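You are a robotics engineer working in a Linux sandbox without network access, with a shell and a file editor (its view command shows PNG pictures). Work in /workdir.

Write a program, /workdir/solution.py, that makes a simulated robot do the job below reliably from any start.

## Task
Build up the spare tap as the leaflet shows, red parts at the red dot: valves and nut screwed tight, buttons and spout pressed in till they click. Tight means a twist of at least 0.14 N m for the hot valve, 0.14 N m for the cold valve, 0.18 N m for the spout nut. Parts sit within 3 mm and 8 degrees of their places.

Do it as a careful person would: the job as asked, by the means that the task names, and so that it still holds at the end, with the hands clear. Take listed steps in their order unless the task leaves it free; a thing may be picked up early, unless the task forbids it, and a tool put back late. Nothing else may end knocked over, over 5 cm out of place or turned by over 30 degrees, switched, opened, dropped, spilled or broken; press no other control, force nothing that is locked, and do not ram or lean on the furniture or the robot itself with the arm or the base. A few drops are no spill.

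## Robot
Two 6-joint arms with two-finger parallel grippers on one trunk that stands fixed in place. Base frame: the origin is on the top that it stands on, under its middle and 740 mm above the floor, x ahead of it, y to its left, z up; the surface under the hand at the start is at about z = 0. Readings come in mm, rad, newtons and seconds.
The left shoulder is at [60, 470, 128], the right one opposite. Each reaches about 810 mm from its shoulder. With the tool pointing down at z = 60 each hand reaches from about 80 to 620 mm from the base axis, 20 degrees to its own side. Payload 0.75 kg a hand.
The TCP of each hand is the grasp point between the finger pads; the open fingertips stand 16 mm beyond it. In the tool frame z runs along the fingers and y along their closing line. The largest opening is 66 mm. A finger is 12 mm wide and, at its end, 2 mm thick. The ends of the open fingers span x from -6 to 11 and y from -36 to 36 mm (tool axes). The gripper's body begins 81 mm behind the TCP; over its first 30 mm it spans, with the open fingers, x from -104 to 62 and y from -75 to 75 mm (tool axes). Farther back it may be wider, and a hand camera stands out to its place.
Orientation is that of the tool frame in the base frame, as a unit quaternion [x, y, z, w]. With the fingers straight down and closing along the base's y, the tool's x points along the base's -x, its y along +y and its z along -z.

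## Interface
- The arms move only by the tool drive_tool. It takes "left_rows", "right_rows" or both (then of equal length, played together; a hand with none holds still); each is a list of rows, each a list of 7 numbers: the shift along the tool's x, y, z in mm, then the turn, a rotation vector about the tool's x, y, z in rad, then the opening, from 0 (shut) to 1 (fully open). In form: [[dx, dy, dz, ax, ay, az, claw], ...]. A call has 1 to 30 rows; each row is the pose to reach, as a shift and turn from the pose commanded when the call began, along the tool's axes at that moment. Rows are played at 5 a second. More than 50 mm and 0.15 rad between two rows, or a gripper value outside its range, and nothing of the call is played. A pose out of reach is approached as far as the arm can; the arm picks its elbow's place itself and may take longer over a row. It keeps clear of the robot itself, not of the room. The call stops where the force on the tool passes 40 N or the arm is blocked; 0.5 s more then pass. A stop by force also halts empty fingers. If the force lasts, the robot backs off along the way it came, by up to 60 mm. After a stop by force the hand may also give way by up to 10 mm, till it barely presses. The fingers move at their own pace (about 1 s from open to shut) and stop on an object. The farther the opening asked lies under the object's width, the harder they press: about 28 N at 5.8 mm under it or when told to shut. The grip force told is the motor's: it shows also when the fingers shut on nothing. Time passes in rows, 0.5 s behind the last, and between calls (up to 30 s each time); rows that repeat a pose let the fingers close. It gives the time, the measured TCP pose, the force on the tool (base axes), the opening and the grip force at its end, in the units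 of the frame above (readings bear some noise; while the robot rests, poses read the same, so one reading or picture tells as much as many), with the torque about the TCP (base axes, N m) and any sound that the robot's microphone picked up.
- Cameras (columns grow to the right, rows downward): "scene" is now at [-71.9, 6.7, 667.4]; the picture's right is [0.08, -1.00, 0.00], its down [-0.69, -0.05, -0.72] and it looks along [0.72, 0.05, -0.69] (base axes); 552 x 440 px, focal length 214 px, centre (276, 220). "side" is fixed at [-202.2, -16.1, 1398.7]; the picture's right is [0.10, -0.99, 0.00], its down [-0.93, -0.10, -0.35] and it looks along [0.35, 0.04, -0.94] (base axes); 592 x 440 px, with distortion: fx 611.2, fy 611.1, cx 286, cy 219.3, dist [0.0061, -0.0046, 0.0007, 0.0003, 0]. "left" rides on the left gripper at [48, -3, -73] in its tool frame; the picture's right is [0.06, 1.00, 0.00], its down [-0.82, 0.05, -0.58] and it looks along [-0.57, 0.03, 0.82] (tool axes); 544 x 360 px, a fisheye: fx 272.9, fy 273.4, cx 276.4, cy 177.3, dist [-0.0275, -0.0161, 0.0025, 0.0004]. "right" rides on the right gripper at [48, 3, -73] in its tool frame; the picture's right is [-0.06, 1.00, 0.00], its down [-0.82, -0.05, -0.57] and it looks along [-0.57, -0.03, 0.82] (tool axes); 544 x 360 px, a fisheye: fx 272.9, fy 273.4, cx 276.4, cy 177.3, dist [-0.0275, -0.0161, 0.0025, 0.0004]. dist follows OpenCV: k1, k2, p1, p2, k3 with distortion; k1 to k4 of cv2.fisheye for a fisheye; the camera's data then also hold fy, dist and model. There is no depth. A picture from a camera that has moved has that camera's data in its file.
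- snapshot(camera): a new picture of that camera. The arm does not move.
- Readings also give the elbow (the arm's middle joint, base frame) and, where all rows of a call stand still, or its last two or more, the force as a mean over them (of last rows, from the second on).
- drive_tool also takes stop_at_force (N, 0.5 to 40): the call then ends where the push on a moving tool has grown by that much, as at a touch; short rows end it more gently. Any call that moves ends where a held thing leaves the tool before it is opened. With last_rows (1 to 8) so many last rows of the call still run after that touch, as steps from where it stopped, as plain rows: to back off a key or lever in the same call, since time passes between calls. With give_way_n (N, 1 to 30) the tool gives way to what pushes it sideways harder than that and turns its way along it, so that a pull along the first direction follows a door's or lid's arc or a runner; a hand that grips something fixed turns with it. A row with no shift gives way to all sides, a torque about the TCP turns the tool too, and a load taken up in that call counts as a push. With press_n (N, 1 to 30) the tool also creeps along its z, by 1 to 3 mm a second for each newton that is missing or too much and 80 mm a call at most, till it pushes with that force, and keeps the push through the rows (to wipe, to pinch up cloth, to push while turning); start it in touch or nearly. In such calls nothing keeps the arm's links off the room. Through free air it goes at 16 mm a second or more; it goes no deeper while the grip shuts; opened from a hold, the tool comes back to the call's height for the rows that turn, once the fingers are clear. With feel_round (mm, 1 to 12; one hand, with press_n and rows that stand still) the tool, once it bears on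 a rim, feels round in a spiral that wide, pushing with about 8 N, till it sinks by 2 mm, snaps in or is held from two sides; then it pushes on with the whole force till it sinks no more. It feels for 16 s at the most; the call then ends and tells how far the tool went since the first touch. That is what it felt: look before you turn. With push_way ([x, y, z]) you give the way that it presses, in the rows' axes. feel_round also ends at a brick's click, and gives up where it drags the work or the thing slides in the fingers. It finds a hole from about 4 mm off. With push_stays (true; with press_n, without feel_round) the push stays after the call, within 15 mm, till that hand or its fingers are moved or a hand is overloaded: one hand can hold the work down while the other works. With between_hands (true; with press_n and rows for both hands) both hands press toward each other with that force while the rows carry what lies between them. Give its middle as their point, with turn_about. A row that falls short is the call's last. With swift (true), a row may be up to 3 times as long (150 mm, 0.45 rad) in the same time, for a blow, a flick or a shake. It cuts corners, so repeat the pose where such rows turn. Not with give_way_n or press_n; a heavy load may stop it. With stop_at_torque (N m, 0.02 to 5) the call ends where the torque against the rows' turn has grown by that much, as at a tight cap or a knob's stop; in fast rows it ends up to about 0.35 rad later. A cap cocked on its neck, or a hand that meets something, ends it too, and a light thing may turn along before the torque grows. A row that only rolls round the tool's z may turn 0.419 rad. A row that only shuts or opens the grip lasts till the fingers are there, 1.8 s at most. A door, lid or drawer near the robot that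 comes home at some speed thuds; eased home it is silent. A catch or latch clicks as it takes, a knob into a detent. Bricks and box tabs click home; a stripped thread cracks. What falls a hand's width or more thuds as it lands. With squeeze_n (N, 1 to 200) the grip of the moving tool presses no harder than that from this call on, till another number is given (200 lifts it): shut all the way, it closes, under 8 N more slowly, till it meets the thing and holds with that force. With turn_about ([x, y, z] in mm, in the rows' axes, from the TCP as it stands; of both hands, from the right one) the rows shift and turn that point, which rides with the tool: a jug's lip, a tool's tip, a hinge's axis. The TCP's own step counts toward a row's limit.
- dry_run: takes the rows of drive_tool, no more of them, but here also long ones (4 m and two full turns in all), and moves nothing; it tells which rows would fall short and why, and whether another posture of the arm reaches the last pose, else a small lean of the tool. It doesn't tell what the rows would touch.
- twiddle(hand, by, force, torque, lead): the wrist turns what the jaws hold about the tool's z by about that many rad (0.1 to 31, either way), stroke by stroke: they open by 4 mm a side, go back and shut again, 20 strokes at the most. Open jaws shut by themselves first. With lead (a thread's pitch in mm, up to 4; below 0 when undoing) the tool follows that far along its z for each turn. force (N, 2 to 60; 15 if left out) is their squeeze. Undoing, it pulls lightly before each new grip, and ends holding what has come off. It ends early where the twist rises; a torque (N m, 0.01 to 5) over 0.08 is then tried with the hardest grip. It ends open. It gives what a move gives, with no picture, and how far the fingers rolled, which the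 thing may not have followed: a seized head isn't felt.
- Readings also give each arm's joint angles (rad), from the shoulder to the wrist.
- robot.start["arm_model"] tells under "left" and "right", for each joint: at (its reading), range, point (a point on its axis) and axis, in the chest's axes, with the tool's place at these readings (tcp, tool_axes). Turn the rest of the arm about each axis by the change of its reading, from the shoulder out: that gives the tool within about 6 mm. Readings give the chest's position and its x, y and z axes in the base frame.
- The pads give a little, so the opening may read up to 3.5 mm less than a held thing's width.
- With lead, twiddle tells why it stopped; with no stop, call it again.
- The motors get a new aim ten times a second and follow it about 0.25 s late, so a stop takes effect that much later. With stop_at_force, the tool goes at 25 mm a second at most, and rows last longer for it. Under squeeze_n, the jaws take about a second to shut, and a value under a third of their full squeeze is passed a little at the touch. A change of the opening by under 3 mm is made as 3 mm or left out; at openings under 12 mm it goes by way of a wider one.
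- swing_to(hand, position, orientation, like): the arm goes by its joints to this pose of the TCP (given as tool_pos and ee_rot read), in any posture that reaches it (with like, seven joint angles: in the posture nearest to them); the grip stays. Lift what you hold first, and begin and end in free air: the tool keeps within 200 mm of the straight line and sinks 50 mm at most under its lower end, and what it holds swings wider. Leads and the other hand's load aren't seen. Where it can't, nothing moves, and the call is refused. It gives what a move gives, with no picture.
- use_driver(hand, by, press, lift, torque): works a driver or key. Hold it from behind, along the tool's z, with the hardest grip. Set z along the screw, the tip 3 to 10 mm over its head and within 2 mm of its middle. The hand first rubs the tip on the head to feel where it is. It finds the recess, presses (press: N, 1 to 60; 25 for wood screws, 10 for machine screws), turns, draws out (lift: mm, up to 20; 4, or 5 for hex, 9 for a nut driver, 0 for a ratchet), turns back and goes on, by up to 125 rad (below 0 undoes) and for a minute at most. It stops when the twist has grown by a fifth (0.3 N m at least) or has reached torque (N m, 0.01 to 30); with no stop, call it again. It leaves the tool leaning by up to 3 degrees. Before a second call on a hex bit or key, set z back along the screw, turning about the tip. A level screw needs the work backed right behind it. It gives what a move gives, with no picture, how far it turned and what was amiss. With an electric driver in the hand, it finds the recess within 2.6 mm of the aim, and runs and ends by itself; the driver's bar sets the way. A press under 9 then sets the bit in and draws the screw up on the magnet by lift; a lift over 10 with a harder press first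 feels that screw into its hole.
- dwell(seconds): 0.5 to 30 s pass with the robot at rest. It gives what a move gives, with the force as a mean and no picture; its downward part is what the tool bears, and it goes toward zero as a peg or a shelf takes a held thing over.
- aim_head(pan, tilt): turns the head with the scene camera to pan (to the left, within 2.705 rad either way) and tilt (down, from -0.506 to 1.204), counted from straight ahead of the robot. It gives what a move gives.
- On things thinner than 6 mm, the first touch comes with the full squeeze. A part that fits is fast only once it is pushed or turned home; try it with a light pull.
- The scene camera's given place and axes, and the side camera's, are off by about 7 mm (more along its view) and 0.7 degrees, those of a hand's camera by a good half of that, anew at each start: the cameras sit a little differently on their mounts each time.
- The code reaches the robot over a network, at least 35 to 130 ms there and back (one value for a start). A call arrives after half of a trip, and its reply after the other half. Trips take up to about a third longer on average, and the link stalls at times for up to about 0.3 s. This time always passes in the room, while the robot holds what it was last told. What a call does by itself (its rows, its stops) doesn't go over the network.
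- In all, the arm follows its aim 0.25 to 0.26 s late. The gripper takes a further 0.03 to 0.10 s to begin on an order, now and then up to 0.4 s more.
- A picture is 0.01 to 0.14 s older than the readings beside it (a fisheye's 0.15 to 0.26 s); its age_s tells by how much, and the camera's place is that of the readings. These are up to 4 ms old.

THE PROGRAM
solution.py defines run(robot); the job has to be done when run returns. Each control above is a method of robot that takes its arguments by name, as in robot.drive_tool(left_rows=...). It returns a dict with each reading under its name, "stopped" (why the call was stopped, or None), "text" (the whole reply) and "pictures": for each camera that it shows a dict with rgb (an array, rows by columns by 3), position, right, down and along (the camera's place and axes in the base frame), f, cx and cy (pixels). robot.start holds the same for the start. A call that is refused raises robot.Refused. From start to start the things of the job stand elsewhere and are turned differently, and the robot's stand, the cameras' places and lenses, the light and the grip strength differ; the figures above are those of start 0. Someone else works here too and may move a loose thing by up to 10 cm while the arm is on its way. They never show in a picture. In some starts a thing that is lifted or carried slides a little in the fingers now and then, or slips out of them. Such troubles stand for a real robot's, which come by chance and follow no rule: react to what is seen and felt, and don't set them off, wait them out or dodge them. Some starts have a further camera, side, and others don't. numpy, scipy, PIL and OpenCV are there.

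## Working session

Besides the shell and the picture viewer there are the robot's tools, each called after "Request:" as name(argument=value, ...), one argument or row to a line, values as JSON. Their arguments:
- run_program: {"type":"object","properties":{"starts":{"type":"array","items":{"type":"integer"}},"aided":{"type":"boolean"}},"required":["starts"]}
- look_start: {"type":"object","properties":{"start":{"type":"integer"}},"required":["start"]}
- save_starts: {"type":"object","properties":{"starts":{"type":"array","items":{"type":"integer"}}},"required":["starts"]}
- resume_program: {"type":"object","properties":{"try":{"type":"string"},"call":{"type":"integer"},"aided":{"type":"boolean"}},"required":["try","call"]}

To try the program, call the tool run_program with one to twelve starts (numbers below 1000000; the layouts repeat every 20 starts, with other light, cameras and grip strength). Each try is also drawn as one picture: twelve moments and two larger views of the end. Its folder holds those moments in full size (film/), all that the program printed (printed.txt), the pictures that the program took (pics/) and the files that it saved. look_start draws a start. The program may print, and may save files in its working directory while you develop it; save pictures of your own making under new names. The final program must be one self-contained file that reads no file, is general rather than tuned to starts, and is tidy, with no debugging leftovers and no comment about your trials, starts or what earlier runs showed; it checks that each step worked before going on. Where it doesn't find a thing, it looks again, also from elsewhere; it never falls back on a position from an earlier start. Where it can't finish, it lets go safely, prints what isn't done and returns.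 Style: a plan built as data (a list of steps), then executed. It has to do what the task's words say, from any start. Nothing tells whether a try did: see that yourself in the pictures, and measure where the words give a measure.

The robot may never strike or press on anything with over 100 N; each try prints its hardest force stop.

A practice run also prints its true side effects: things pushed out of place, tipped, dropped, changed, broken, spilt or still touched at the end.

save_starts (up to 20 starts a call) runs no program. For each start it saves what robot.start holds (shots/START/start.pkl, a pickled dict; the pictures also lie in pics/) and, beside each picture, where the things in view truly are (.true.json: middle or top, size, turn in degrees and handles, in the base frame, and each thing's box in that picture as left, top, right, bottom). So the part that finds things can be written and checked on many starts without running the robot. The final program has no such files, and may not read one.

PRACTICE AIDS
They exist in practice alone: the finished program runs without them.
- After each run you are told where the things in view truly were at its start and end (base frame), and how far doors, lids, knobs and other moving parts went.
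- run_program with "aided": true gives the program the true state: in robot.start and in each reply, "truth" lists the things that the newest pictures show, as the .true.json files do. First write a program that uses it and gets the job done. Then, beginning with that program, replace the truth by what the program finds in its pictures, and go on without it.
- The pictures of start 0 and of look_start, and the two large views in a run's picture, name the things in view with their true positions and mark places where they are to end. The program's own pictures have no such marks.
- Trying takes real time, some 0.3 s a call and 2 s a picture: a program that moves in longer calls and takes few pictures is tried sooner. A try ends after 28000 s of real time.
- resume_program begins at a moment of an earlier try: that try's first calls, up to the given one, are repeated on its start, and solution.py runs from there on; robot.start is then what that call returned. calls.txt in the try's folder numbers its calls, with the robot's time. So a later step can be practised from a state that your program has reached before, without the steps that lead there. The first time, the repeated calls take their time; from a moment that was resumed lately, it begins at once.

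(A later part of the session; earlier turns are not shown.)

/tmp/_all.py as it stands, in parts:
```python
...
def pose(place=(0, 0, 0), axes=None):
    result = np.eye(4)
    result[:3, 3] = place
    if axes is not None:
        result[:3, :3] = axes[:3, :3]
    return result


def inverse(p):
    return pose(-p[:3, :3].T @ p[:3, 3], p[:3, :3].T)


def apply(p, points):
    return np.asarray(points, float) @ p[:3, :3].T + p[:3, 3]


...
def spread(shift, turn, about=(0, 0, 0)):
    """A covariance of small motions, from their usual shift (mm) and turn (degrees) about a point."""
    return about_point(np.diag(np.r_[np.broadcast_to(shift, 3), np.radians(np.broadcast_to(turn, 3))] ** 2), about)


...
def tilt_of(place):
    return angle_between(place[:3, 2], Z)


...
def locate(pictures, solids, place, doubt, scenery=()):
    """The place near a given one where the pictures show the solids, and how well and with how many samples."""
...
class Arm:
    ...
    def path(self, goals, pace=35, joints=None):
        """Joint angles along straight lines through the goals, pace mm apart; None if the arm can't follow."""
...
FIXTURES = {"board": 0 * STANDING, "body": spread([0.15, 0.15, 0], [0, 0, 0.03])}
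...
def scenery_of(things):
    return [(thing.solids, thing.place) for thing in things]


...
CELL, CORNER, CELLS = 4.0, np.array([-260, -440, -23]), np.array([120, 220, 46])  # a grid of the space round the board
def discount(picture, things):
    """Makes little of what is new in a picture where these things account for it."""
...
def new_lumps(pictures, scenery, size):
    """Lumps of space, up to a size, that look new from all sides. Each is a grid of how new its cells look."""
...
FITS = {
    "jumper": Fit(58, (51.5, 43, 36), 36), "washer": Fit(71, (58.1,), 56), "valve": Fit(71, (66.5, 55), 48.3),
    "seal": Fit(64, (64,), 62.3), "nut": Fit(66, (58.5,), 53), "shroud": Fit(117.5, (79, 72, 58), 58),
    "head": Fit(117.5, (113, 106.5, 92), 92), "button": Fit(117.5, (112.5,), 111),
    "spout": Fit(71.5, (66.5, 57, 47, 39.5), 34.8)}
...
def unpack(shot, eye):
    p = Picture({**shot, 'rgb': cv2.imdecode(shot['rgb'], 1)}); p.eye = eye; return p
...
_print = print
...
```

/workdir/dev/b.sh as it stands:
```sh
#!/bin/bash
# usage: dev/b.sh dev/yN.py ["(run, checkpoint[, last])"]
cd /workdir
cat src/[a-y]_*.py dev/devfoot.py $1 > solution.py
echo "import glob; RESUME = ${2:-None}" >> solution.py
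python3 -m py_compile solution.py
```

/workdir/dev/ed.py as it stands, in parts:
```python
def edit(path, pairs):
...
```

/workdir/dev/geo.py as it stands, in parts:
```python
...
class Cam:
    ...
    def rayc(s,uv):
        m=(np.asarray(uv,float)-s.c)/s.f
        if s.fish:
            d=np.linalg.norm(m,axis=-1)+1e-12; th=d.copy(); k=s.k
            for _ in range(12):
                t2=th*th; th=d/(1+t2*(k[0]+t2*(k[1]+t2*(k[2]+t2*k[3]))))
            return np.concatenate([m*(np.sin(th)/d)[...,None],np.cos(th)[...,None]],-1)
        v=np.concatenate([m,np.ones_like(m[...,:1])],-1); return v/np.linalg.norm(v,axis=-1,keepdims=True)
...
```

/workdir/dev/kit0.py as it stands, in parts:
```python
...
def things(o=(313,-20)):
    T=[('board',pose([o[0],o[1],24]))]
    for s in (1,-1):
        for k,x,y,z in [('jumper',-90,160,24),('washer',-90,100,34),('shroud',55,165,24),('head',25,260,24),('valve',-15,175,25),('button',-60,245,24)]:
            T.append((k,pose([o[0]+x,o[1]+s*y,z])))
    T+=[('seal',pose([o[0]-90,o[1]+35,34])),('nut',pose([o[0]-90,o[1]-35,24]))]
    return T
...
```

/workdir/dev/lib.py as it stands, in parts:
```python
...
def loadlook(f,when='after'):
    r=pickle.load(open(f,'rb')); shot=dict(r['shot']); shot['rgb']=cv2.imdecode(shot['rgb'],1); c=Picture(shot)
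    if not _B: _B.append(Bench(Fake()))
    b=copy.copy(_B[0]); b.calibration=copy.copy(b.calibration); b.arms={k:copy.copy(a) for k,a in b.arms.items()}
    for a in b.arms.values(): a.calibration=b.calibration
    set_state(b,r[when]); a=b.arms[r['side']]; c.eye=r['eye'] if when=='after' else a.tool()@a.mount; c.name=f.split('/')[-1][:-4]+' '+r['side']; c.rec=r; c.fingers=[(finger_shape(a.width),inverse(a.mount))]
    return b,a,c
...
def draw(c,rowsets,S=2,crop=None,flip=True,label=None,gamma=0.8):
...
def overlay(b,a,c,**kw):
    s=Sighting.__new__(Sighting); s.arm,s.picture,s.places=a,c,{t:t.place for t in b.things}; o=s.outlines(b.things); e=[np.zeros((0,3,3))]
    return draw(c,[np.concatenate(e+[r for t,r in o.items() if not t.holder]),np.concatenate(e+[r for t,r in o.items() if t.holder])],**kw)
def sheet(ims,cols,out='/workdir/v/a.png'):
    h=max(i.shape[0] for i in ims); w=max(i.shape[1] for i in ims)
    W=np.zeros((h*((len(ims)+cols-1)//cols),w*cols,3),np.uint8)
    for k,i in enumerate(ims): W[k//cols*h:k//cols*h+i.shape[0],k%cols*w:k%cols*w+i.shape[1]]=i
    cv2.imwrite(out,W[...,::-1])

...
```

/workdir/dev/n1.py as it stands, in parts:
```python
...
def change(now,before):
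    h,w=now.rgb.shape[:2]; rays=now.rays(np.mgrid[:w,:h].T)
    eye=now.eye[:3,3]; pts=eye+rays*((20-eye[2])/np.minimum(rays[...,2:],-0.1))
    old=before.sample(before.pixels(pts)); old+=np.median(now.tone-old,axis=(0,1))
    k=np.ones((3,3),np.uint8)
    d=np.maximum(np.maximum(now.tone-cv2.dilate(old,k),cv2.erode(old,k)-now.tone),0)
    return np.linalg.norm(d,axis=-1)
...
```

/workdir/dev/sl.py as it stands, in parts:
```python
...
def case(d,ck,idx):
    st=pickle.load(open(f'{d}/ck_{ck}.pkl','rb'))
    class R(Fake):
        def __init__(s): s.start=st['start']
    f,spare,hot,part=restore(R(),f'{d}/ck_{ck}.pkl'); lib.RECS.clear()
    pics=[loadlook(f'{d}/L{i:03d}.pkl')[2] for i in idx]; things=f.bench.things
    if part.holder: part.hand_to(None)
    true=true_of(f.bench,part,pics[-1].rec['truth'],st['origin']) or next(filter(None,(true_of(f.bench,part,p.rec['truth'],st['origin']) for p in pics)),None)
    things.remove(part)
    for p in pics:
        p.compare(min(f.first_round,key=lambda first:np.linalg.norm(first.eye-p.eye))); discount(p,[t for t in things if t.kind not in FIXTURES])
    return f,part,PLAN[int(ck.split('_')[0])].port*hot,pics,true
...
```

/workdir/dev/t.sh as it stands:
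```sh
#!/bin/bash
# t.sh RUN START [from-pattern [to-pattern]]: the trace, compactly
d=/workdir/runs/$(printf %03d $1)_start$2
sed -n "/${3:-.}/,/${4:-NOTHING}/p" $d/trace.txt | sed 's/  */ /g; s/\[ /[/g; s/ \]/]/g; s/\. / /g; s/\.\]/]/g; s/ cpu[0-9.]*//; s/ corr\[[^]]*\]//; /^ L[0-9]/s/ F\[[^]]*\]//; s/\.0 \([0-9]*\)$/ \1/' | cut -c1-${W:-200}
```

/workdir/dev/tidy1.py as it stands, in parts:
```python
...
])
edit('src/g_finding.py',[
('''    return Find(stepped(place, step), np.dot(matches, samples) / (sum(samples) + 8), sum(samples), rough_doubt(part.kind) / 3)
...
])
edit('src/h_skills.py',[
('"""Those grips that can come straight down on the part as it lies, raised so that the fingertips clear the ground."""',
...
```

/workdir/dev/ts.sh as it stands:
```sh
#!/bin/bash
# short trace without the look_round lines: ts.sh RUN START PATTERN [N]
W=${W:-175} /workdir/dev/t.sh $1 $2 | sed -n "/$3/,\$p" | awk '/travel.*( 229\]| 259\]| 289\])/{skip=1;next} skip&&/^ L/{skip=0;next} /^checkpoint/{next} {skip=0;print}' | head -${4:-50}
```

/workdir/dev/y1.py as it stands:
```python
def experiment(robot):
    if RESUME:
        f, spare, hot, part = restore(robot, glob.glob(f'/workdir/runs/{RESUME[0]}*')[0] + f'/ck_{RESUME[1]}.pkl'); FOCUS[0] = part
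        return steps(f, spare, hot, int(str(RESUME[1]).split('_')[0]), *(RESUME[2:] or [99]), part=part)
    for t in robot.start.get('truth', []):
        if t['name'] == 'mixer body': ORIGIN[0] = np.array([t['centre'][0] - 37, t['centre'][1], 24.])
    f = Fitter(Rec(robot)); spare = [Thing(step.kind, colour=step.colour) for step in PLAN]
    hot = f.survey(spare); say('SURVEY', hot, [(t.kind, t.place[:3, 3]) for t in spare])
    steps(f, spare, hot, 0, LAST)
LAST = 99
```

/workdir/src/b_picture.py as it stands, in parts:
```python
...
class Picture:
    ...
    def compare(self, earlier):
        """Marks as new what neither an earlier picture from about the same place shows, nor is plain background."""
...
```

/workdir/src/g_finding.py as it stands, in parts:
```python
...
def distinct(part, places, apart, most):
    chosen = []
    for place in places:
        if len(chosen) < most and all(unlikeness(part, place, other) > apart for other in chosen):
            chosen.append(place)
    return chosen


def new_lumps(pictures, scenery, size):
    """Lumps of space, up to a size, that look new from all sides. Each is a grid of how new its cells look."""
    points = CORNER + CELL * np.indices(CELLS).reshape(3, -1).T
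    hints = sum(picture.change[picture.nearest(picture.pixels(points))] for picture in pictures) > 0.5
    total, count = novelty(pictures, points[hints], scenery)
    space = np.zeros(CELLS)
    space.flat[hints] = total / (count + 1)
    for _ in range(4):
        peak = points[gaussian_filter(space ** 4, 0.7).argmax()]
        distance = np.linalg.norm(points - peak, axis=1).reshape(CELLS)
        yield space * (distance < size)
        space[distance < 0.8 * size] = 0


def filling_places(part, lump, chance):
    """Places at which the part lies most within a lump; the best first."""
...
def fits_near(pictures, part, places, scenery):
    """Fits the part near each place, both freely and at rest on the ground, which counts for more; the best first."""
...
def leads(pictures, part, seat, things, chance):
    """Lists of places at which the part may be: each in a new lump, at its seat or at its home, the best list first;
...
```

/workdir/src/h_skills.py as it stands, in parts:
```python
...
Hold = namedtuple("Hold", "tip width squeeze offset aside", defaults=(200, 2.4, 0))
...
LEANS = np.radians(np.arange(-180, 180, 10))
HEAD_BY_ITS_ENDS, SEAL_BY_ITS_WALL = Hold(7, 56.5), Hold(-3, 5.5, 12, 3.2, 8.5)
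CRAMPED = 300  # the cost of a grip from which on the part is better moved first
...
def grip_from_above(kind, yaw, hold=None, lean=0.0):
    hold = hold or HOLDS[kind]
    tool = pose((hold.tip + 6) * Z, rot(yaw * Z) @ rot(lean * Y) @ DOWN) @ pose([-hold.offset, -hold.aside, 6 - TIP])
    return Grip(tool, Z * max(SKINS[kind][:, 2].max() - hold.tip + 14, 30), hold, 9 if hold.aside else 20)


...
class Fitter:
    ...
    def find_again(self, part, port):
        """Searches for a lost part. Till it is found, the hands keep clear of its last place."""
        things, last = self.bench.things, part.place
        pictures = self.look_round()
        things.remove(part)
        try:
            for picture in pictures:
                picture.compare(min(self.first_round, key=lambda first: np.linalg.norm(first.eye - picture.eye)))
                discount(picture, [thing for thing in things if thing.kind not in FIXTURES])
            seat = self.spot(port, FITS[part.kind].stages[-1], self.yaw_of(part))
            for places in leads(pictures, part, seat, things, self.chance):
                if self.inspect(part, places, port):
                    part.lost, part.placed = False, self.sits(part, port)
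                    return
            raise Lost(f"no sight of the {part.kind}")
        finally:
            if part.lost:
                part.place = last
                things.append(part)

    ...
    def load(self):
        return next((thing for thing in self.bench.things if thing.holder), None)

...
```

Request:
resume_program(
  try="072_start148",
  call=471,
  aided=true,
)

```text
start 148: the program ran to its end; ended at 1368 s after 193 calls; force stops 0; side effects: none; picture: runs/075_start148/film.png
truly, at the start (base frame, mm): valve jumper middle [223.0, 90.0, 42.0], turned -90.0 degrees; fibre washer middle [223.0, 30.0, 35.0], turned -90.0 degrees; valve shroud middle [368.0, 95.0, 41.0], turned -90.0 degrees; cross head middle [338.0, 190.0, 33.0], turned -110.0 degrees; valve jumper middle [223.0, -230.0, 42.0], turned -90.0 degrees; fibre washer middle [223.0, -170.0, 35.0], turned -90.0 degrees; valve shroud middle [368.0, -235.0, 41.0], turned -90.0 degrees; cross head middle [338.0, -330.0, 33.0], turned -70.0 degrees; spout seal middle [223.0, -35.0, 36.0], turned -90.0 degrees; hot valve middle [298.0, 105.0, 60.0], turned -90.0 degrees; index button middle [253.0, 175.0, 30.0], turned -90.0 degrees; cold valve middle [298.0, -245.0, 60.0], turned -90.0 degrees; index button middle [253.0, -315.0, 30.0], turned -90.0 degrees; spout nut middle [223.0, -105.0, 33.0], turned -90.0 degrees; swan neck spout middle [425.0, -255.0, 117.0], turned -180.0 degrees; mixer body middle [350.0, -70.0, 56.0], turned -90.0 degrees
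truly, at the end (base frame, mm): valve shroud middle [368.0, 95.0, 41.0], turned -90.0 degrees; cross head middle [338.0, 190.0, 33.0], turned -110.0 degrees; fibre washer middle [322.0, -145.0, 81.0], turned -107.0 degrees; valve shroud middle [368.0, -235.0, 41.0], turned -90.0 degrees; cross head middle [338.0, -330.0, 33.0], turned -70.0 degrees; spout seal middle [323.0, -70.0, 88.0], turned 110.0 degrees; hot valve middle [324.0, 5.0, 106.0], turned -88.0 degrees; index button middle [253.0, 175.0, 30.0], turned -90.0 degrees; cold valve middle [323.0, -145.0, 106.0], turned -89.0 degrees; index button middle [253.0, -315.0, 30.0], turned -90.0 degrees; spout nut middle [223.0, -105.0, 33.0], turned -90.0 degrees; swan neck spout middle [424.0, -255.0, 117.0], turned -180.0 degrees; mixer body middle [350.0, -71.0, 56.0], turned -90.0 degrees; mixer board middle [313.0, -70.0, 30.0], turned -90.0 degrees; mixer leaflet middle [570.0, 188.0, 133.0], turned -89.0 degrees
c471 seal onto the middle port: resumed
c506 seal onto the middle port: the fingers closed to 2 mm, not on the seal
c541 seal onto the middle port: the fingers closed to 2 mm, not on the seal
c576 seal onto the middle port: the fingers closed to 2 mm, not on the seal
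c611 seal onto the middle port: the fingers closed to 2 mm, not on the seal
c664 done 226 looks
c664 wall 672 cpu 119
```

```bash
cd /workdir; W=150 dev/ts.sh 75 148 "STEP 6" 300 | grep "jaws" | tr '\n' ';'; W=150 dev/ts.sh 75 148 "STEP 6" 300 | tail -22; cat /tmp/w6a.txt
```

```text
 jaws 0.0 -> 0.0 grip 0.1; jaws 0 -> 2.2 grip 14.7; jaws 0.0 -> 2.2 grip 13.7; jaws 0 -> 1.8 grip 13.9; jaws 0.0 -> 1.8 grip 13.5; jaws 0 -> 1.8 grip 11.4; jaws 0.0 -> 1.8 grip 11.3; jaws 0 -> 2.0 grip 11.3; jaws 0.0 -> 2.0 grip 11.4; jaws 0 -> 3.3 grip 15.9; choose_hand inf left
 travel l c640 to[-114.9 412.2 214.5] yaw-40 miss[-1.4 0.7 -0.5] elbow2.03
 travel r c641 to[-56.1 16.6 45.3] yaw-142 miss[-0.7 -0.4 -1.7] elbow1.51
 L216 r c642 m0.30 | seal m0.33/74 at[-48.3 12 0.1] tilt[-0 0] yaw-112 true[-48 12 0.2] -112 0
 L217 r c644 m0.30 | seal m0.28/71 at[-48.4 12.2 0.1] tilt[0 0] yaw-112 true[-48 12 0.2] -112 0
 trim None c644 miss[-0.7 -0.3 -0.6]
 jaws 0 -> 3.3 grip 15.9
 L218 r c647 m0.28 | seal m0.19/53 at[-47 12.7 0] tilt[0.2 -0] yaw-112 true[-46 12 0.2] -101 0
 L219 r c649 m0.28 | seal m0.22/55 at[-47.1 12.1 27.8] tilt[0.7 0.1] yaw-112 hand[3.9 8.4 16.5] true[-46 11 28.2] -100 1
 travel r c650 to[19.5 -1.5 94.4] yaw60 miss[-0.1 -0.2 -0.6] elbow1.30
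 L220 r c651 m0.29 | seal m0.15/55 at[10.2 -0.6 78.4] tilt[-0.6 -0.1] yaw90 hand[3.9 8.3 16.7] true[9 0 79.2] 102 1
 L221 r c653 m0.31 | seal m0.14/55 at[10.1 -0.1 74.1] tilt[-0.3 -0.3] yaw89 hand[3.8 8.3 16.8] true[9 0 75.2] 102 1
 trim None c654 miss[-0.2 0.2 -0.8]
 L222 r c655 m0.32 | seal m0.09/55 at[10.4 -0.6 66.5] tilt[0 0.2] yaw90 hand[3.7 8.3 16.8] true[9 0 67.2] 102 1
 trim None c657 miss[-0 -0.3 -0.5]
 L223 r c658 m0.32 | seal m0.07/55 at[10.1 -0 66.3] tilt[0 -0.3] yaw90 hand[3.7 8.3 16.7] true[9 0 67.2] 104 2
 L224 r c661 m0.25 | seal m0.15/73 at[10.3 0.3 62.4] tilt[0 -0.3] yaw-0 true[10 0 62.2] 110 3
 travel r c662 to[12.5 -0.9 105.2] yaw-22 miss[-1.4 -0.6 2.5] elbow1.29
 L225 r c663 m0.25 | seal m0.13/76 at[10.1 0.1 62.5] tilt[-0.4 -0.1] yaw-0 true[10 0 62.2] 110 3
 travel r c664 to[-108.7 -267.8 214.9] yaw41 miss[-1.3 -1.9 -2.4] elbow2.03
PRINT done 226 looks
PRINT wall 672 119
0 at[-95. 211.] | 369l own262 [-92. 180.] h60 t8 | 0l 21s
1 at[ -72. -157.] | 415r own367 [ -69. -171.] h-150 t91 | 366r own262 [ -92. -180.] h-60 t8 | 0r 43s
2 at[-80. 187.] | 426l own367 [-87. 188.] h-120 t14 | 0l 21s
3 at[ -51. -213.] | 367r own262 [ -92. -180.] h-60 t8 | 0r 20s
4 at[ 74. 198.] | 464l own419 [-90. 159.] h90 t94 | 365l own262 [-92. 180.] h60 t8 | 0l 41s
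5 at[ -65. -195.] | 373r own262 [ -92. -180.] h-60 t8 | 0r 18s
6 at[-96. 225.] | 465l own425 [-69. 171.] h150 t94 | 368l own262 [-92. 180.] h60 t8 | 0l 33s
7 at[ -92. -225.] | 367r own262 [ -92. -180.] h-60 t8 | 0r 24s
8 at[ 57. 220.] | 468l own419 [-90. 159.] h90 t94 | 365l own262 [-92. 180.] h60 t8 | 0l 40s
9 at[ -75. -221.] | 372r own262 [ -92. -180.] h-60 t8 | 0r 17s
```

```bash
cd /workdir/dev; export OMP_NUM_THREADS=1 OPENBLAS_NUM_THREADS=1; cat > /tmp/a.py <<'E'
import sys; sys.path.insert(0,'/workdir/dev')
from lib import *
import lib
for i in range(219,224):
    b,a,c=loadlook(f'/workdir/runs/075_start148/L{i}.pkl'); p=[t for t in b.things if t.holder][0]
    frame=c.eye@inverse(a.mount)
    f=locate([c],p.solids,frame@p.place,spread([1.5,1.5,.3],[1,1,1]),[])
    lib._print((inverse(frame)@f.place)[:3,3],round(f.match,2))
E
python3 /tmp/a.py
```

```text
[ 3.8  8.3 16.6] 0.2
[ 7.6 10.1 16.7] 0.1
[ 5.9  6.  16.8] 0.14
[ 7.2  9.7 16.9] 0.13
[ 7.8  8.4 16.8] 0.13
```

```bash
cd /workdir/dev; export OMP_NUM_THREADS=1 OPENBLAS_NUM_THREADS=1; cat > /tmp/a.py <<'E'
import sys; sys.path.insert(0,'/workdir/dev')
from lib import *
ims=[]
for i in (219,223):
    b,a,c=loadlook(f'/workdir/runs/075_start148/L{i}.pkl'); crop=(195,75,345,205)
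    ims+=[draw(c,[],S=3,crop=crop,gamma=0.6),overlay(b,a,c,S=3,crop=crop,gamma=0.6)]
sheet(ims,4)
E
python3 /tmp/a.py
```

```text
(no output)
```

View /workdir/v/a.png

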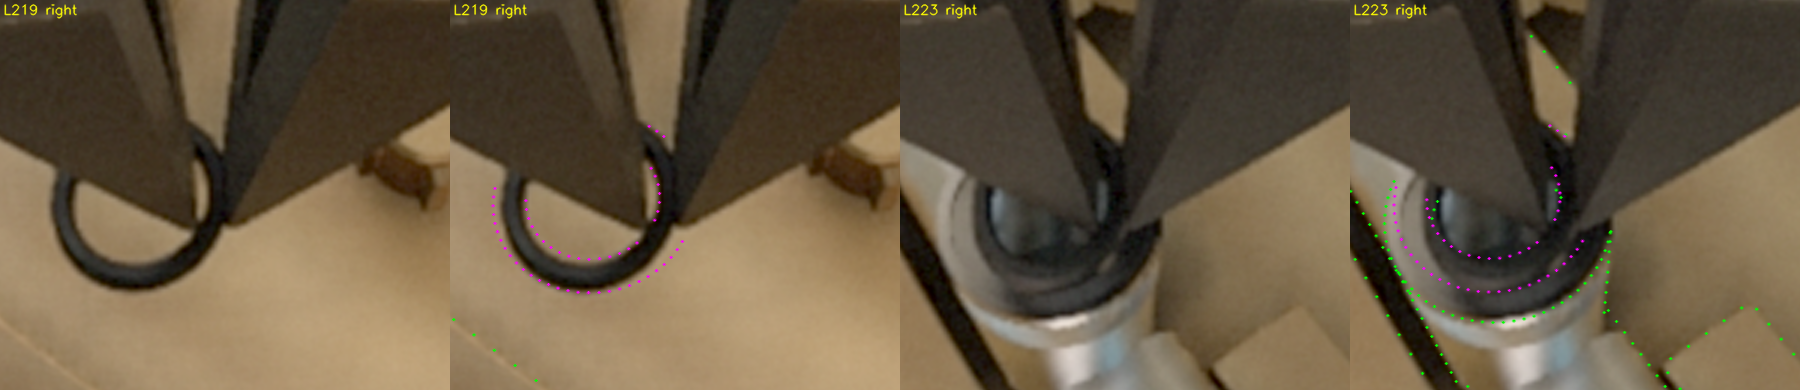

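```bash
cd /workdir; python3 - <<'E'
import sys; sys.path.insert(0,'dev'); from ed import edit
edit('src/h_skills.py',[("Hold(-3, 5.5, 12, 3.2, 8.5)","Hold(-3, 3.8, 6, 3.2, 9)"),("9 if hold.aside else 20","11 if hold.aside else 20")])
E
dev/b.sh dev/y1.py "('072_start143','6_1',7)"; grep -h "checkpoint 6_1" runs/072_start143/trace.txt; sed -n '/def compare/,/^    def [a-z]*(/p' src/b_picture.py; cat > dev/w7.py <<'E'
"""why is the lost part not among the leads?"""
from lib import *
import lib; P=lib._print
run_,ck,l0=sys.argv[1],sys.argv[2],int(sys.argv[3]); d=f'/workdir/runs/{run_}'
st=pickle.load(open(f'{d}/ck_{ck}.pkl','rb')); first=[unpack(*p) for p in st['first']]
L=[loadlook(f'{d}/L{i:03d}.pkl') for i in range(l0,l0+8)]; b=L[-1][0]; pictures=[c for _,_,c in L]; part=b.things[st['part']]; things=[t for t in b.things if t is not part]
for picture in pictures:
    picture.compare(min(first,key=lambda f:np.linalg.norm(f.eye-picture.eye))); discount(picture,[t for t in things if t.kind not in FIXTURES])
ims=[]
for k in map(int,sys.argv[4:]):
    c=pictures[k]; ims.append(draw(c,[],S=1.3)); c2=copy.copy(c); c2.rgb=np.repeat((255*c.change.clip(0,1)).astype('u1')[...,None],3,2); ims.append(draw(c2,[],S=1.3))
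sheet(ims,2)
for lump in new_lumps(pictures,scenery_of(things),np.linalg.norm(np.ptp(part.skin,axis=0))+10):
    P(CORNER+CELL*np.array(np.unravel_index(gaussian_filter(lump**4,.7).argmax(),CELLS)),lump.max().round(2))
E
cd dev; export OMP_NUM_THREADS=1 OPENBLAS_NUM_THREADS=1; python3 w7.py 072_start151 12_1 273 0 2
```

```text
checkpoint 6_1 after call 623
    def compare(self, earlier):
        """Marks as new what neither an earlier picture from about the same place shows, nor is plain background."""
        eye, rays = self.eye[:3, 3], self.rays(np.indices(self.rgb.shape[1::-1]).T)
        old = earlier.sample(earlier.pixels(eye + rays * (20 - eye[2]) / np.minimum(rays[..., 2:], -0.1)))
        old += np.median(self.tone - old, axis=(0, 1))
        new = np.linalg.norm(self.tone - np.clip(self.tone, cv2.erode(old, None), cv2.dilate(old, None)), axis=-1)
        odd = np.linalg.norm(self.tone - self.toned(cv2.medianBlur(self.rgb, 71)), axis=-1)
        self.change = np.clip(np.minimum(new, cv2.dilate(odd, np.ones((5, 5)))) / 0.2 - 0.3, 0, 1)
        self.maps = {}


def in_sight(picture, points, scenery):
    """Which points are in the picture and not hidden by the fingers or the scenery's pairs of solids and place."""
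    seen = picture.inside(picture.pixels(points))
    for solids, place in [*[(solids, picture.eye @ place) for solids, place in picture.fingers], *scenery]:
        seen[seen] = ~hidden_by(solids, place, picture.eye[:3, 3], points[seen])
    return seen


def visible_edges(picture, solids, place, scenery, spacing=0.012):
    rows = edges_of(solids, place, picture.eye[:3, 3], spacing)
    return rows[in_sight(picture, rows[:, 0] + 0.25 * rows[:, 2], [(solids, place), *scenery])]


def showings(pictures, solids, place, scenery=(), spacing=0.012):
    """Pairs of a picture that shows the solids, and the samples of their edges in it."""
    shown = [(picture, visible_edges(picture, solids, place, scenery, spacing)) for picture in pictures]
    return [(picture, rows) for picture, rows in shown if len(rows) >= 8]


def pixel_rates(picture, points, about):
    """How far each point goes in the picture for each of the six parts of a small motion about a place."""
    ways = [np.broadcast_to(axis, points.shape) for axis in (X, Y, Z)]
    ways += [np.cross(axis, points - about) for axis in (X, Y, Z)]
    return (picture.pixels(points + 1e-4 * np.array(ways)) - picture.pixels(points)).transpose(1, 2, 0) / 1e-4


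class Edges:
    """Edge samples in pictures: how strong an edge there is at each offset across them."""

    def __init__(self, shown, reach, image=None):
        self.offsets = np.arange(-reach, reach + STEP / 2, STEP)
        self.points = np.concatenate([rows[:, 0] for _, rows in shown])
        tones, ways = [], []
        for picture, rows in shown:
            at = picture.pixels(rows[:, 0])
            lengthwise = unit(picture.pixels(rows[:, 0] + 0.05 * rows[:, 1]) - at)
            across = lengthwise[:, ::-1] * [1, -1]
            spots = at[:, None] + np.r_[-reach - STEP, self.offsets, reach + STEP][:, None] * across[:, None]
            tones.append(sum(picture.sample(spots + k * lengthwise[:, None], image) for k in (-1.2, 0, 1.2)) / 3)
            ways.append((pixel_rates(picture, rows[:, 0], Z)[..., :3] * across[..., None]).sum(1))
        tone, self.ways = np.concatenate(tones), np.concatenate(ways)
        slope = np.linalg.norm(tone[:, 2:] - tone[:, :-2], axis=-1) / (2 * STEP)
        strength = slope / (slope + 0.06)
        peak = np.maximum(strength - gaussian_filter1d(strength, 2.5 / STEP, axis=1, mode="nearest"), 0)
        self.strength = peak / (peak + 0.12)

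    def rates(self, about):
[  36. -152.   21.] 0.83
[  44. -180.    1.] 0.83
[  52. -128.    1.] 0.75
[  28. -156.   57.] 0.67
```

View /workdir/v/a.png

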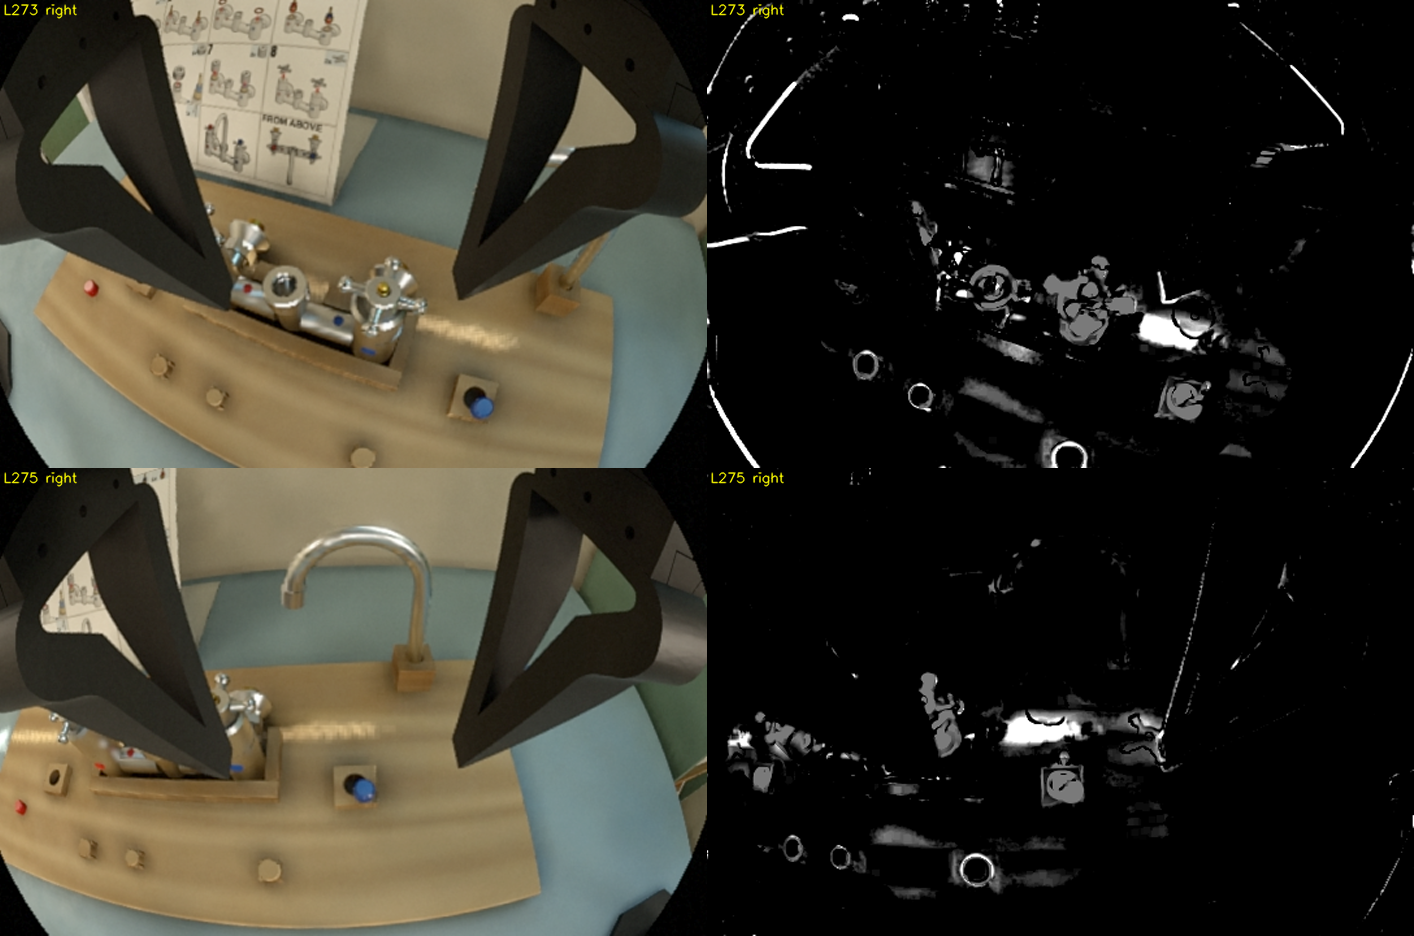

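```bash
cd /workdir; python3 - <<'E'
import sys; sys.path.insert(0,'dev'); from ed import edit
edit('src/g_finding.py',[("    for _ in range(4):\n        peak","    for _ in range(12):\n        peak")])
E
cat >> dev/w7.py <<'E'
if os.environ.get('LEADS'):
    t0=time.time(); seat=b.body.place@pose([0,float(os.environ['LEADS']),FITS[part.kind].stages[-1]])
    for k,places in zip(range(5),leads(pictures,part,seat,things,np.random.default_rng(1))):
        f=locate(pictures,part.solids,places[0],spread(.2,.2),scenery_of(things)); P('lead',apply(places[0],part.middle),round(np.degrees(tilt_of(places[0]))),round(f.match,2),f.samples,round(time.time()-t0))
E
cd dev; export OMP_NUM_THREADS=1 OPENBLAS_NUM_THREADS=1; (LEADS=-75 python3 w7.py 072_start151 12_1 273 0 > /tmp/b.txt 2>&1 &) ; sleep 20; LEADS=0 python3 w7.py 072_start151 14_1 365 0 1 | tr '\n' ';'; sleep 5; echo; cat /tmp/b.txt | tr '\n' ';'
```

```text
[  56. -108.   53.] 0.86;[  0.  52. 149.] 0.7;[ 48. 172.   1.] 0.5;[120. 304. 141.] 0.5;[ 160. -276.   17.] 0.4;[-116. -124.  145.] 0.36;[188.  20. -11.] 0.25;[ 40. 364. -23.] 0.26;[ -52. -260.    1.] 0.12;[188. 116. 157.] 0.07;[ -72. -408.  137.] 0.04;[-260. -440.  -23.] 0.0;lead [ 67.1 -24.4  39.9] 99 0.15 505 108;lead [  63.6 -247.4   47.3] 152 0.04 535 108;lead [ 19.5  20.5 148.9] 30 0.07 467 108;lead [  36.6 -147.7  135.9] 1 0.02 495 150;lead [-30.2  -8.7 137.4] 4 0.0 431 151;
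[  36. -152.   21.] 0.83;[  44. -180.    1.] 0.83;[  52. -128.    1.] 0.75;[  28. -156.   57.] 0.67;[ -76. -100.    5.] 0.66;[-28. -52. 157.] 0.67;[44. 52. 17.] 0.67;[-76. 100.   9.] 0.65;[-80.  32.  13.] 0.68;[ 48. 156.   1.] 0.57;[-32.  76. 129.] 0.59;[ 44. -88.   5.] 0.58;lead [  44.4 -152.4   10.3] 114 0.11 161 31;lead [  46.4 -128.9    2.9] 72 0.11 149 31;lead [  44.7 -176.     9.6] 127 0.09 161 31;lead [  23.7 -138.9   56.5] 68 0.09 171 31;lead [ 35.2 -85.2   9.6] 124 0.17 19 31;
```

View /workdir/v/a.png

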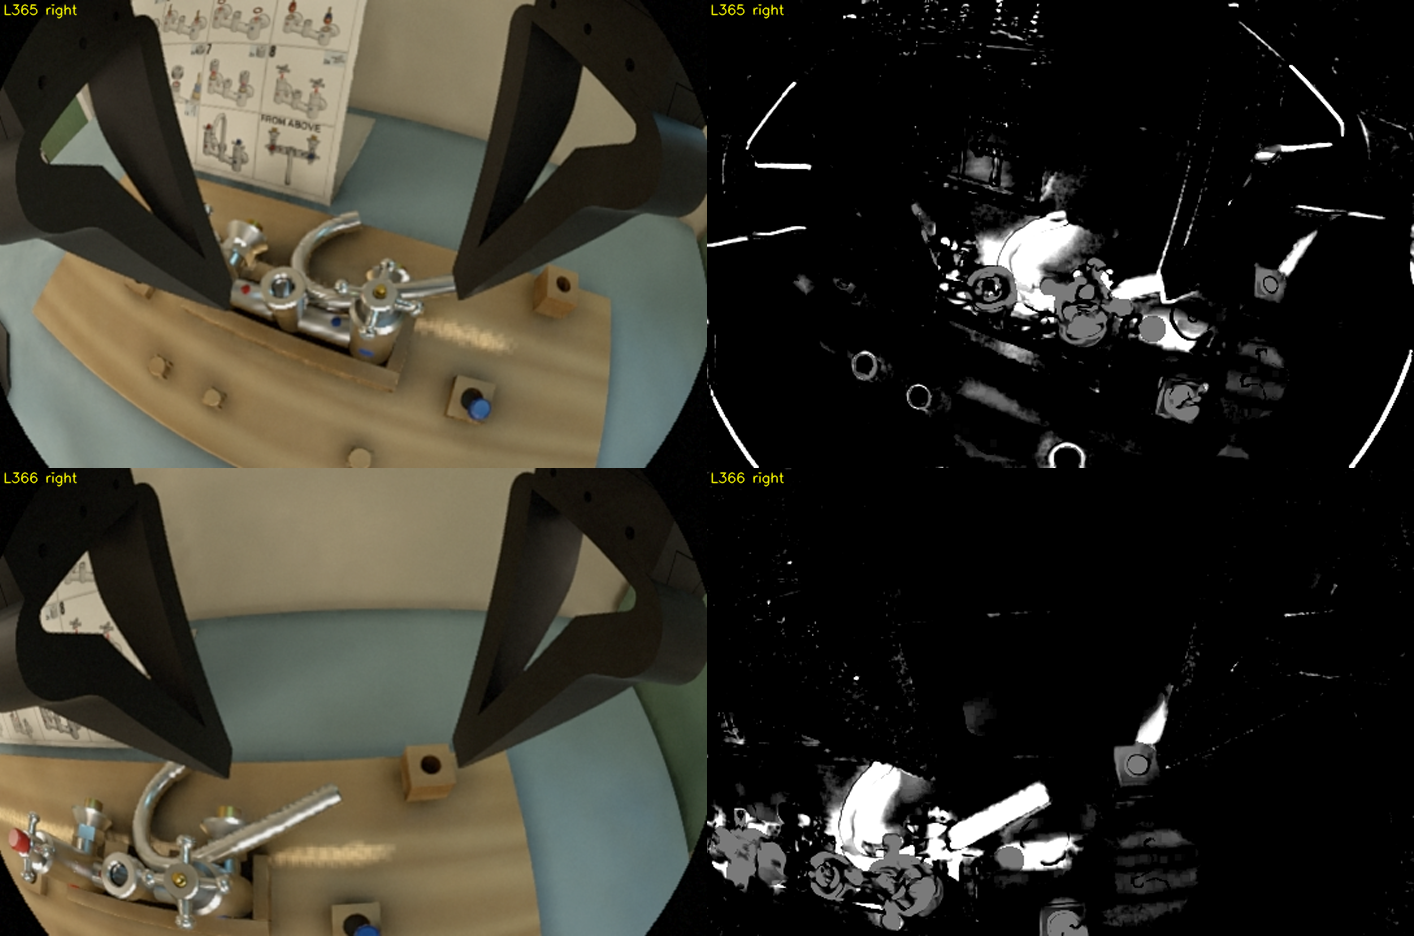

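```bash
cd /workdir; python3 - <<'E'
import sys; sys.path.insert(0,'dev'); from ed import edit
edit('src/g_finding.py',[("    for _ in range(12):\n        peak","    for _ in range(14):\n        peak"),
("""        space[distance < 0.8 * size] = 0
""","""        space[distance < 0.8 * size] = 0
        if space.max() < 0.3:
            break
""")])
edit('src/h_skills.py',[("if thing.kind not in FIXTURES])","if thing.kind in FITS])")])
E
sed -i 's/t.kind not in FIXTURES/t.kind in FITS/' dev/w7.py
cat >> dev/w7.py <<'E'
if os.environ.get('SEEDS'):
    lump=next(new_lumps(pictures,scenery_of(things),np.linalg.norm(np.ptp(part.skin,axis=0))+10))
    for s in range(5):
        places=distinct(part,filling_places(part,lump,np.random.default_rng(s)),8,24); fs=fits_near(pictures,part,places,scenery_of(things))
        P('\nseed',s,len(places),[(apply(f.place,part.middle).round(),round(f.match,2),round(f.samples)) for f in fs[:2]],[apply(p,part.middle).round() for p in places[:12:3]])
E
dev/b.sh dev/y1.py "('072_start143','6_1',7)"; cd dev; export OMP_NUM_THREADS=1 OPENBLAS_NUM_THREADS=1; ( (LEADS=-75 python3 w7.py 072_start151 12_1 273 0 > /tmp/b.txt 2>&1; SEEDS=1 python3 w7.py 072_start151 14_1 365 0 > /tmp/c.txt 2>&1) &)
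```

```text
(no output)
```

Request:
resume_program(
  try="072_start143",
  call=623,
  aided=true,
)

```text
start 143: the program ran to its end; ended at 1562 s after 114 calls; force stops 0; side effects: none; picture: runs/076_start143/film.png
truly, at the start (base frame, mm): valve jumper middle [173.0, 140.0, 42.0], turned -90.0 degrees; fibre washer middle [173.0, 80.0, 35.0], turned -90.0 degrees; valve shroud middle [318.0, 145.0, 41.0], turned -90.0 degrees; cross head middle [288.0, 240.0, 33.0], turned -110.0 degrees; valve jumper middle [173.0, -180.0, 42.0], turned -90.0 degrees; fibre washer middle [173.0, -120.0, 35.0], turned -90.0 degrees; valve shroud middle [318.0, -185.0, 41.0], turned -90.0 degrees; cross head middle [288.0, -280.0, 33.0], turned -70.0 degrees; spout seal middle [173.0, 15.0, 36.0], turned -90.0 degrees; hot valve middle [248.0, 155.0, 60.0], turned -90.0 degrees; index button middle [203.0, 225.0, 30.0], turned -90.0 degrees; cold valve middle [248.0, -195.0, 60.0], turned -90.0 degrees; index button middle [203.0, -265.0, 30.0], turned -90.0 degrees; spout nut middle [173.0, -55.0, 33.0], turned -90.0 degrees; swan neck spout middle [375.0, -205.0, 117.0], turned -180.0 degrees; mixer body middle [300.0, -20.0, 56.0], turned -90.0 degrees
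truly, at the end (base frame, mm): valve jumper middle [274.0, 54.0, 78.0], turned -88.0 degrees; fibre washer middle [273.0, 55.0, 81.0], turned -88.0 degrees; valve shroud middle [318.0, 145.0, 41.0], turned -90.0 degrees; cross head middle [288.0, 240.0, 33.0], turned -110.0 degrees; valve jumper middle [273.0, -95.0, 78.0], turned -91.0 degrees; fibre washer middle [272.0, -95.0, 81.0], turned -107.0 degrees; valve shroud middle [318.0, -185.0, 41.0], turned -90.0 degrees; cross head middle [288.0, -280.0, 33.0], turned -70.0 degrees; spout seal middle [272.0, -20.0, 89.0], turned -13.0 degrees; hot valve middle [273.0, 55.0, 106.0], turned -73.0 degrees; index button middle [203.0, 225.0, 30.0], turned -90.0 degrees; cold valve middle [273.0, -95.0, 106.0], turned 158.0 degrees; index button middle [203.0, -265.0, 30.0], turned -90.0 degrees; spout nut middle [173.0, -55.0, 33.0], turned -90.0 degrees; swan neck spout middle [374.0, -205.0, 117.0], turned -180.0 degrees; mixer leaflet middle [525.0, 199.0, 133.0], turned -91.0 degrees
c623 seal onto the middle port: resumed
c663 seal onto the middle port: the seal doesn't show in the fingers
c737 done 245 looks
c737 wall 502 cpu 93
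```

```bash
cd /workdir; W=130 dev/ts.sh 76 143 "STEP 6" 300 | grep -v "m0.00/0\|travel\|choose" | head -50; cat /tmp/b.txt | tr '\n' ';'; cut -c1-230 /tmp/c.txt | grep seed
```

```text
STEP 6 seal onto the middle port
PRINT seal onto the middle port: resumed
 jaws 0.0 -> 0.0 grip 0.0
 inspect True seal at[-48.3 24.6 1.8] tilt0 m0.33/259 true(array([-48., 24., 2]), -96.0, 0)
 L214 l c653 m0.26 | seal m0.33/69 at[-48.4 25 0.1] tilt[-0 0] yaw-53 true[-48 24 0.2] -96 0
 L215 l c655 m0.30 | seal m0.31/70 at[-48.6 25 0.1] tilt[0 0] yaw-53 true[-48 24 0.2] -96 0
 trim None c656 miss[0.2 0.9 -0.7]
 jaws 0 -> 2.0 grip 8.4
 L216 l c659 m0.25 | seal m0.08/41 at[-49.1 24.3 0.1] tilt[-0 0] yaw-53 true[-48 24 0.2] -98 0
 L217 l c661 m0.28 | seal m0.07/41 at[-48.8 24.5 27.8] tilt[0 -0.6] yaw-53 hand[3.4 9.1 16] true[-48 24 27.2] -98 1
 L218 l c663 m0.28 | seal m0.07/41 at[11 1.5 74.8] tilt[0.1 -0.2] yaw-60 hand[3.4 9.1 16] true[11 1 74.2] -105 0
PRINT seal onto the middle port: the seal doesn't show in the fingers
 jaws 0.0 -> 2.0 grip 8.3
 L219 l c669 m0.27 | seal m0.06/41 at[-64.5 364.1 202.6] tilt[-0.2 0] yaw5 hand[3.4 9.1 16] true[-66 364 201.2] -40 0
 free_spot [-55 0 0.8] tilt0
 L220 l c671 m0.28 | seal m0.06/41 at[-55.9 1.1 41.1] tilt[0.2 -0.4] yaw-44 hand[3.4 9.1 16] true[-55 0 41.2] -89 1
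 inspect True seal at[-55.3 -0.3 1.8] tilt0 m0.31/284 true(array([-55., -1., 2]), -89.0, 0)
 L232 r c699 m0.26 | seal m0.29/74 at[-55.5 -0.4 0] tilt[-0 -0] yaw56 true[-55 -1 0.2] -89 0
 L233 r c701 m0.28 | seal m0.27/77 at[-55.5 -0.5 0] tilt[-0.1 0] yaw56 true[-55 -1 0.2] -89 0
 trim None c703 miss[0.2 -0.7 -0.2]
 jaws 0 -> 3.8 grip 8.7
 L234 r c706 m0.28 | seal m0.23/56 at[-56.6 0.3 -0] tilt[-0.1 0.1] yaw56 true[-56 1 0.2] -84 1
 L235 r c708 m0.26 | seal m0.22/59 at[-57.8 -0.5 27] tilt[0.1 0.7] yaw56 hand[4.2 9.1 15.7] true[-57 0 27.2] -84 1
 L236 r c710 m0.27 | seal m0.14/58 at[9.7 -1.1 77.7] tilt[-0 0.3] yaw119 hand[4.2 9.1 16] true[9 -1 78.2] -20 0
 L237 r c712 m0.28 | seal m0.12/59 at[9.6 -0.2 72.1] tilt[-0 0.2] yaw120 hand[4.2 9 16.1] true[9 0 72.2] -20 1
 trim None c713 miss[-0.7 1.4 -0.9]
 L238 r c714 m0.28 | seal m0.09/59 at[11.1 -1.4 66.6] tilt[0 -0] yaw119 hand[4.2 9.1 16.2] true[11 -1 67.2] -20 1
 trim None c717 miss[0.3 0.3 0]
 L239 r c718 m0.28 | seal m0.08/59 at[9.8 -0.3 65.8] tilt[-0.3 0.3] yaw119 hand[4.2 9 16.1] true[9 0 66.2] -19 1
 L240 r c721 m0.23 | seal m0.12/76 at[11.4 1.8 62.3] tilt[0.7 1.1] yaw-0 true[10 0 63.2] -13 8
 L241 r c723 m0.20 | seal m0.04/78 at[11.4 1.8 62.3] tilt[0.7 1.1] yaw-0 true[10 0 63.2] -13 8
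 L242 r c725 m0.22 | seal m0.19/113 at[10 -0.1 64.9] tilt[0.1 -0.4] yaw-0 true[10 0 63.2] -13 8
 trim None c729 miss[-0.1 0.6 0.3]
 jaws 25.0 -> 28.8 grip 5.9
 L243 r c734 m0.21 | seal m0.13/89 at[9.2 0.6 62.4] tilt[0.1 -0.9] yaw-0 true[9 0 63.2] -13 8
 L244 r c736 m0.22 | seal m0.17/93 at[9.5 0.4 62.8] tilt[-0.8 -2.3] yaw-0 true[9 0 63.2] -13 8
PRINT done 245 looks
PRINT wall 502 93
[-12. 176.  17.] 0.83;[ -28. -180.   21.] 0.86;[  36. -152.   21.] 0.83;[  44. -180.    1.] 0.83;[-80. -92.  13.] 0.81;[-80.  36.  13.] 0.82;[  52. -128.    1.] 0.75;[-80. 108.   9.] 0.82;[  28. -156.   57.] 0.67;[-28. -52. 157.] 0.67;[44. 52. 17.] 0.67;[ -76. -176.  145.] 0.67;[ 48. 156.   1.] 0.57;[ -24. -164.   49.] 0.63;lead [-15.2 174.3  15.5] 20 0.27 98 33;lead [ -12.5 -172.7    8.5] 89 0.25 100 33;lead [  44.2 -150.4   10.7] 118 0.13 159 33;lead [-89.9 100.    6.1] 180 0.22 41 33;lead [  46.  -128.3    4. ] 72 0.12 160 34;seed 0 24 [(array([ 81., -20.,  30.]), np.float64(0.14), 473), (array([ 67., -31.,  28.]), np.float64(0.14), 505)] [array([ 79., -16.,  42.]), array([ 85., -19.,  34.]), array([ 68., -31.,  47.]), array([ 73., -21.,  19.])]
seed 1 24 [(array([ 83., -14.,  35.]), np.float64(0.09), 741), (array([ 60., -24.,  41.]), np.float64(0.1), 495)] [array([64., -7., 51.]), array([ 75., -12.,  42.]), array([ 80., -36.,  24.]), array([83., 20., 44.])]
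seed 2 24 [(array([ 86., -21.,  30.]), np.float64(0.14), 487), (array([ 82., -22.,  23.]), np.float64(0.14), 449)] [array([ 77., -27.,  22.]), array([ 84., -27.,  38.]), array([ 55., -42.,  60.]), array([ 67., -13.,  38.])]
seed 3 24 [(array([ 67., -28.,  30.]), np.float64(0.23), 501), (array([ 82., -21.,  29.]), np.float64(0.14), 485)] [array([ 77., -31.,  36.]), array([ 67., -13.,  42.]), array([ 64., -38.,  36.]), array([ 76., -35.,  22.])]
seed 4 24 [(array([ 76., -21.,  27.]), np.float64(0.14), 460), (array([ 86., -22.,  29.]), np.float64(0.13), 478)] [array([ 85., -24.,  31.]), array([63.,  7., 48.]), array([ 62., -57.,  44.]), array([ 77., -36.,  26.])]
```

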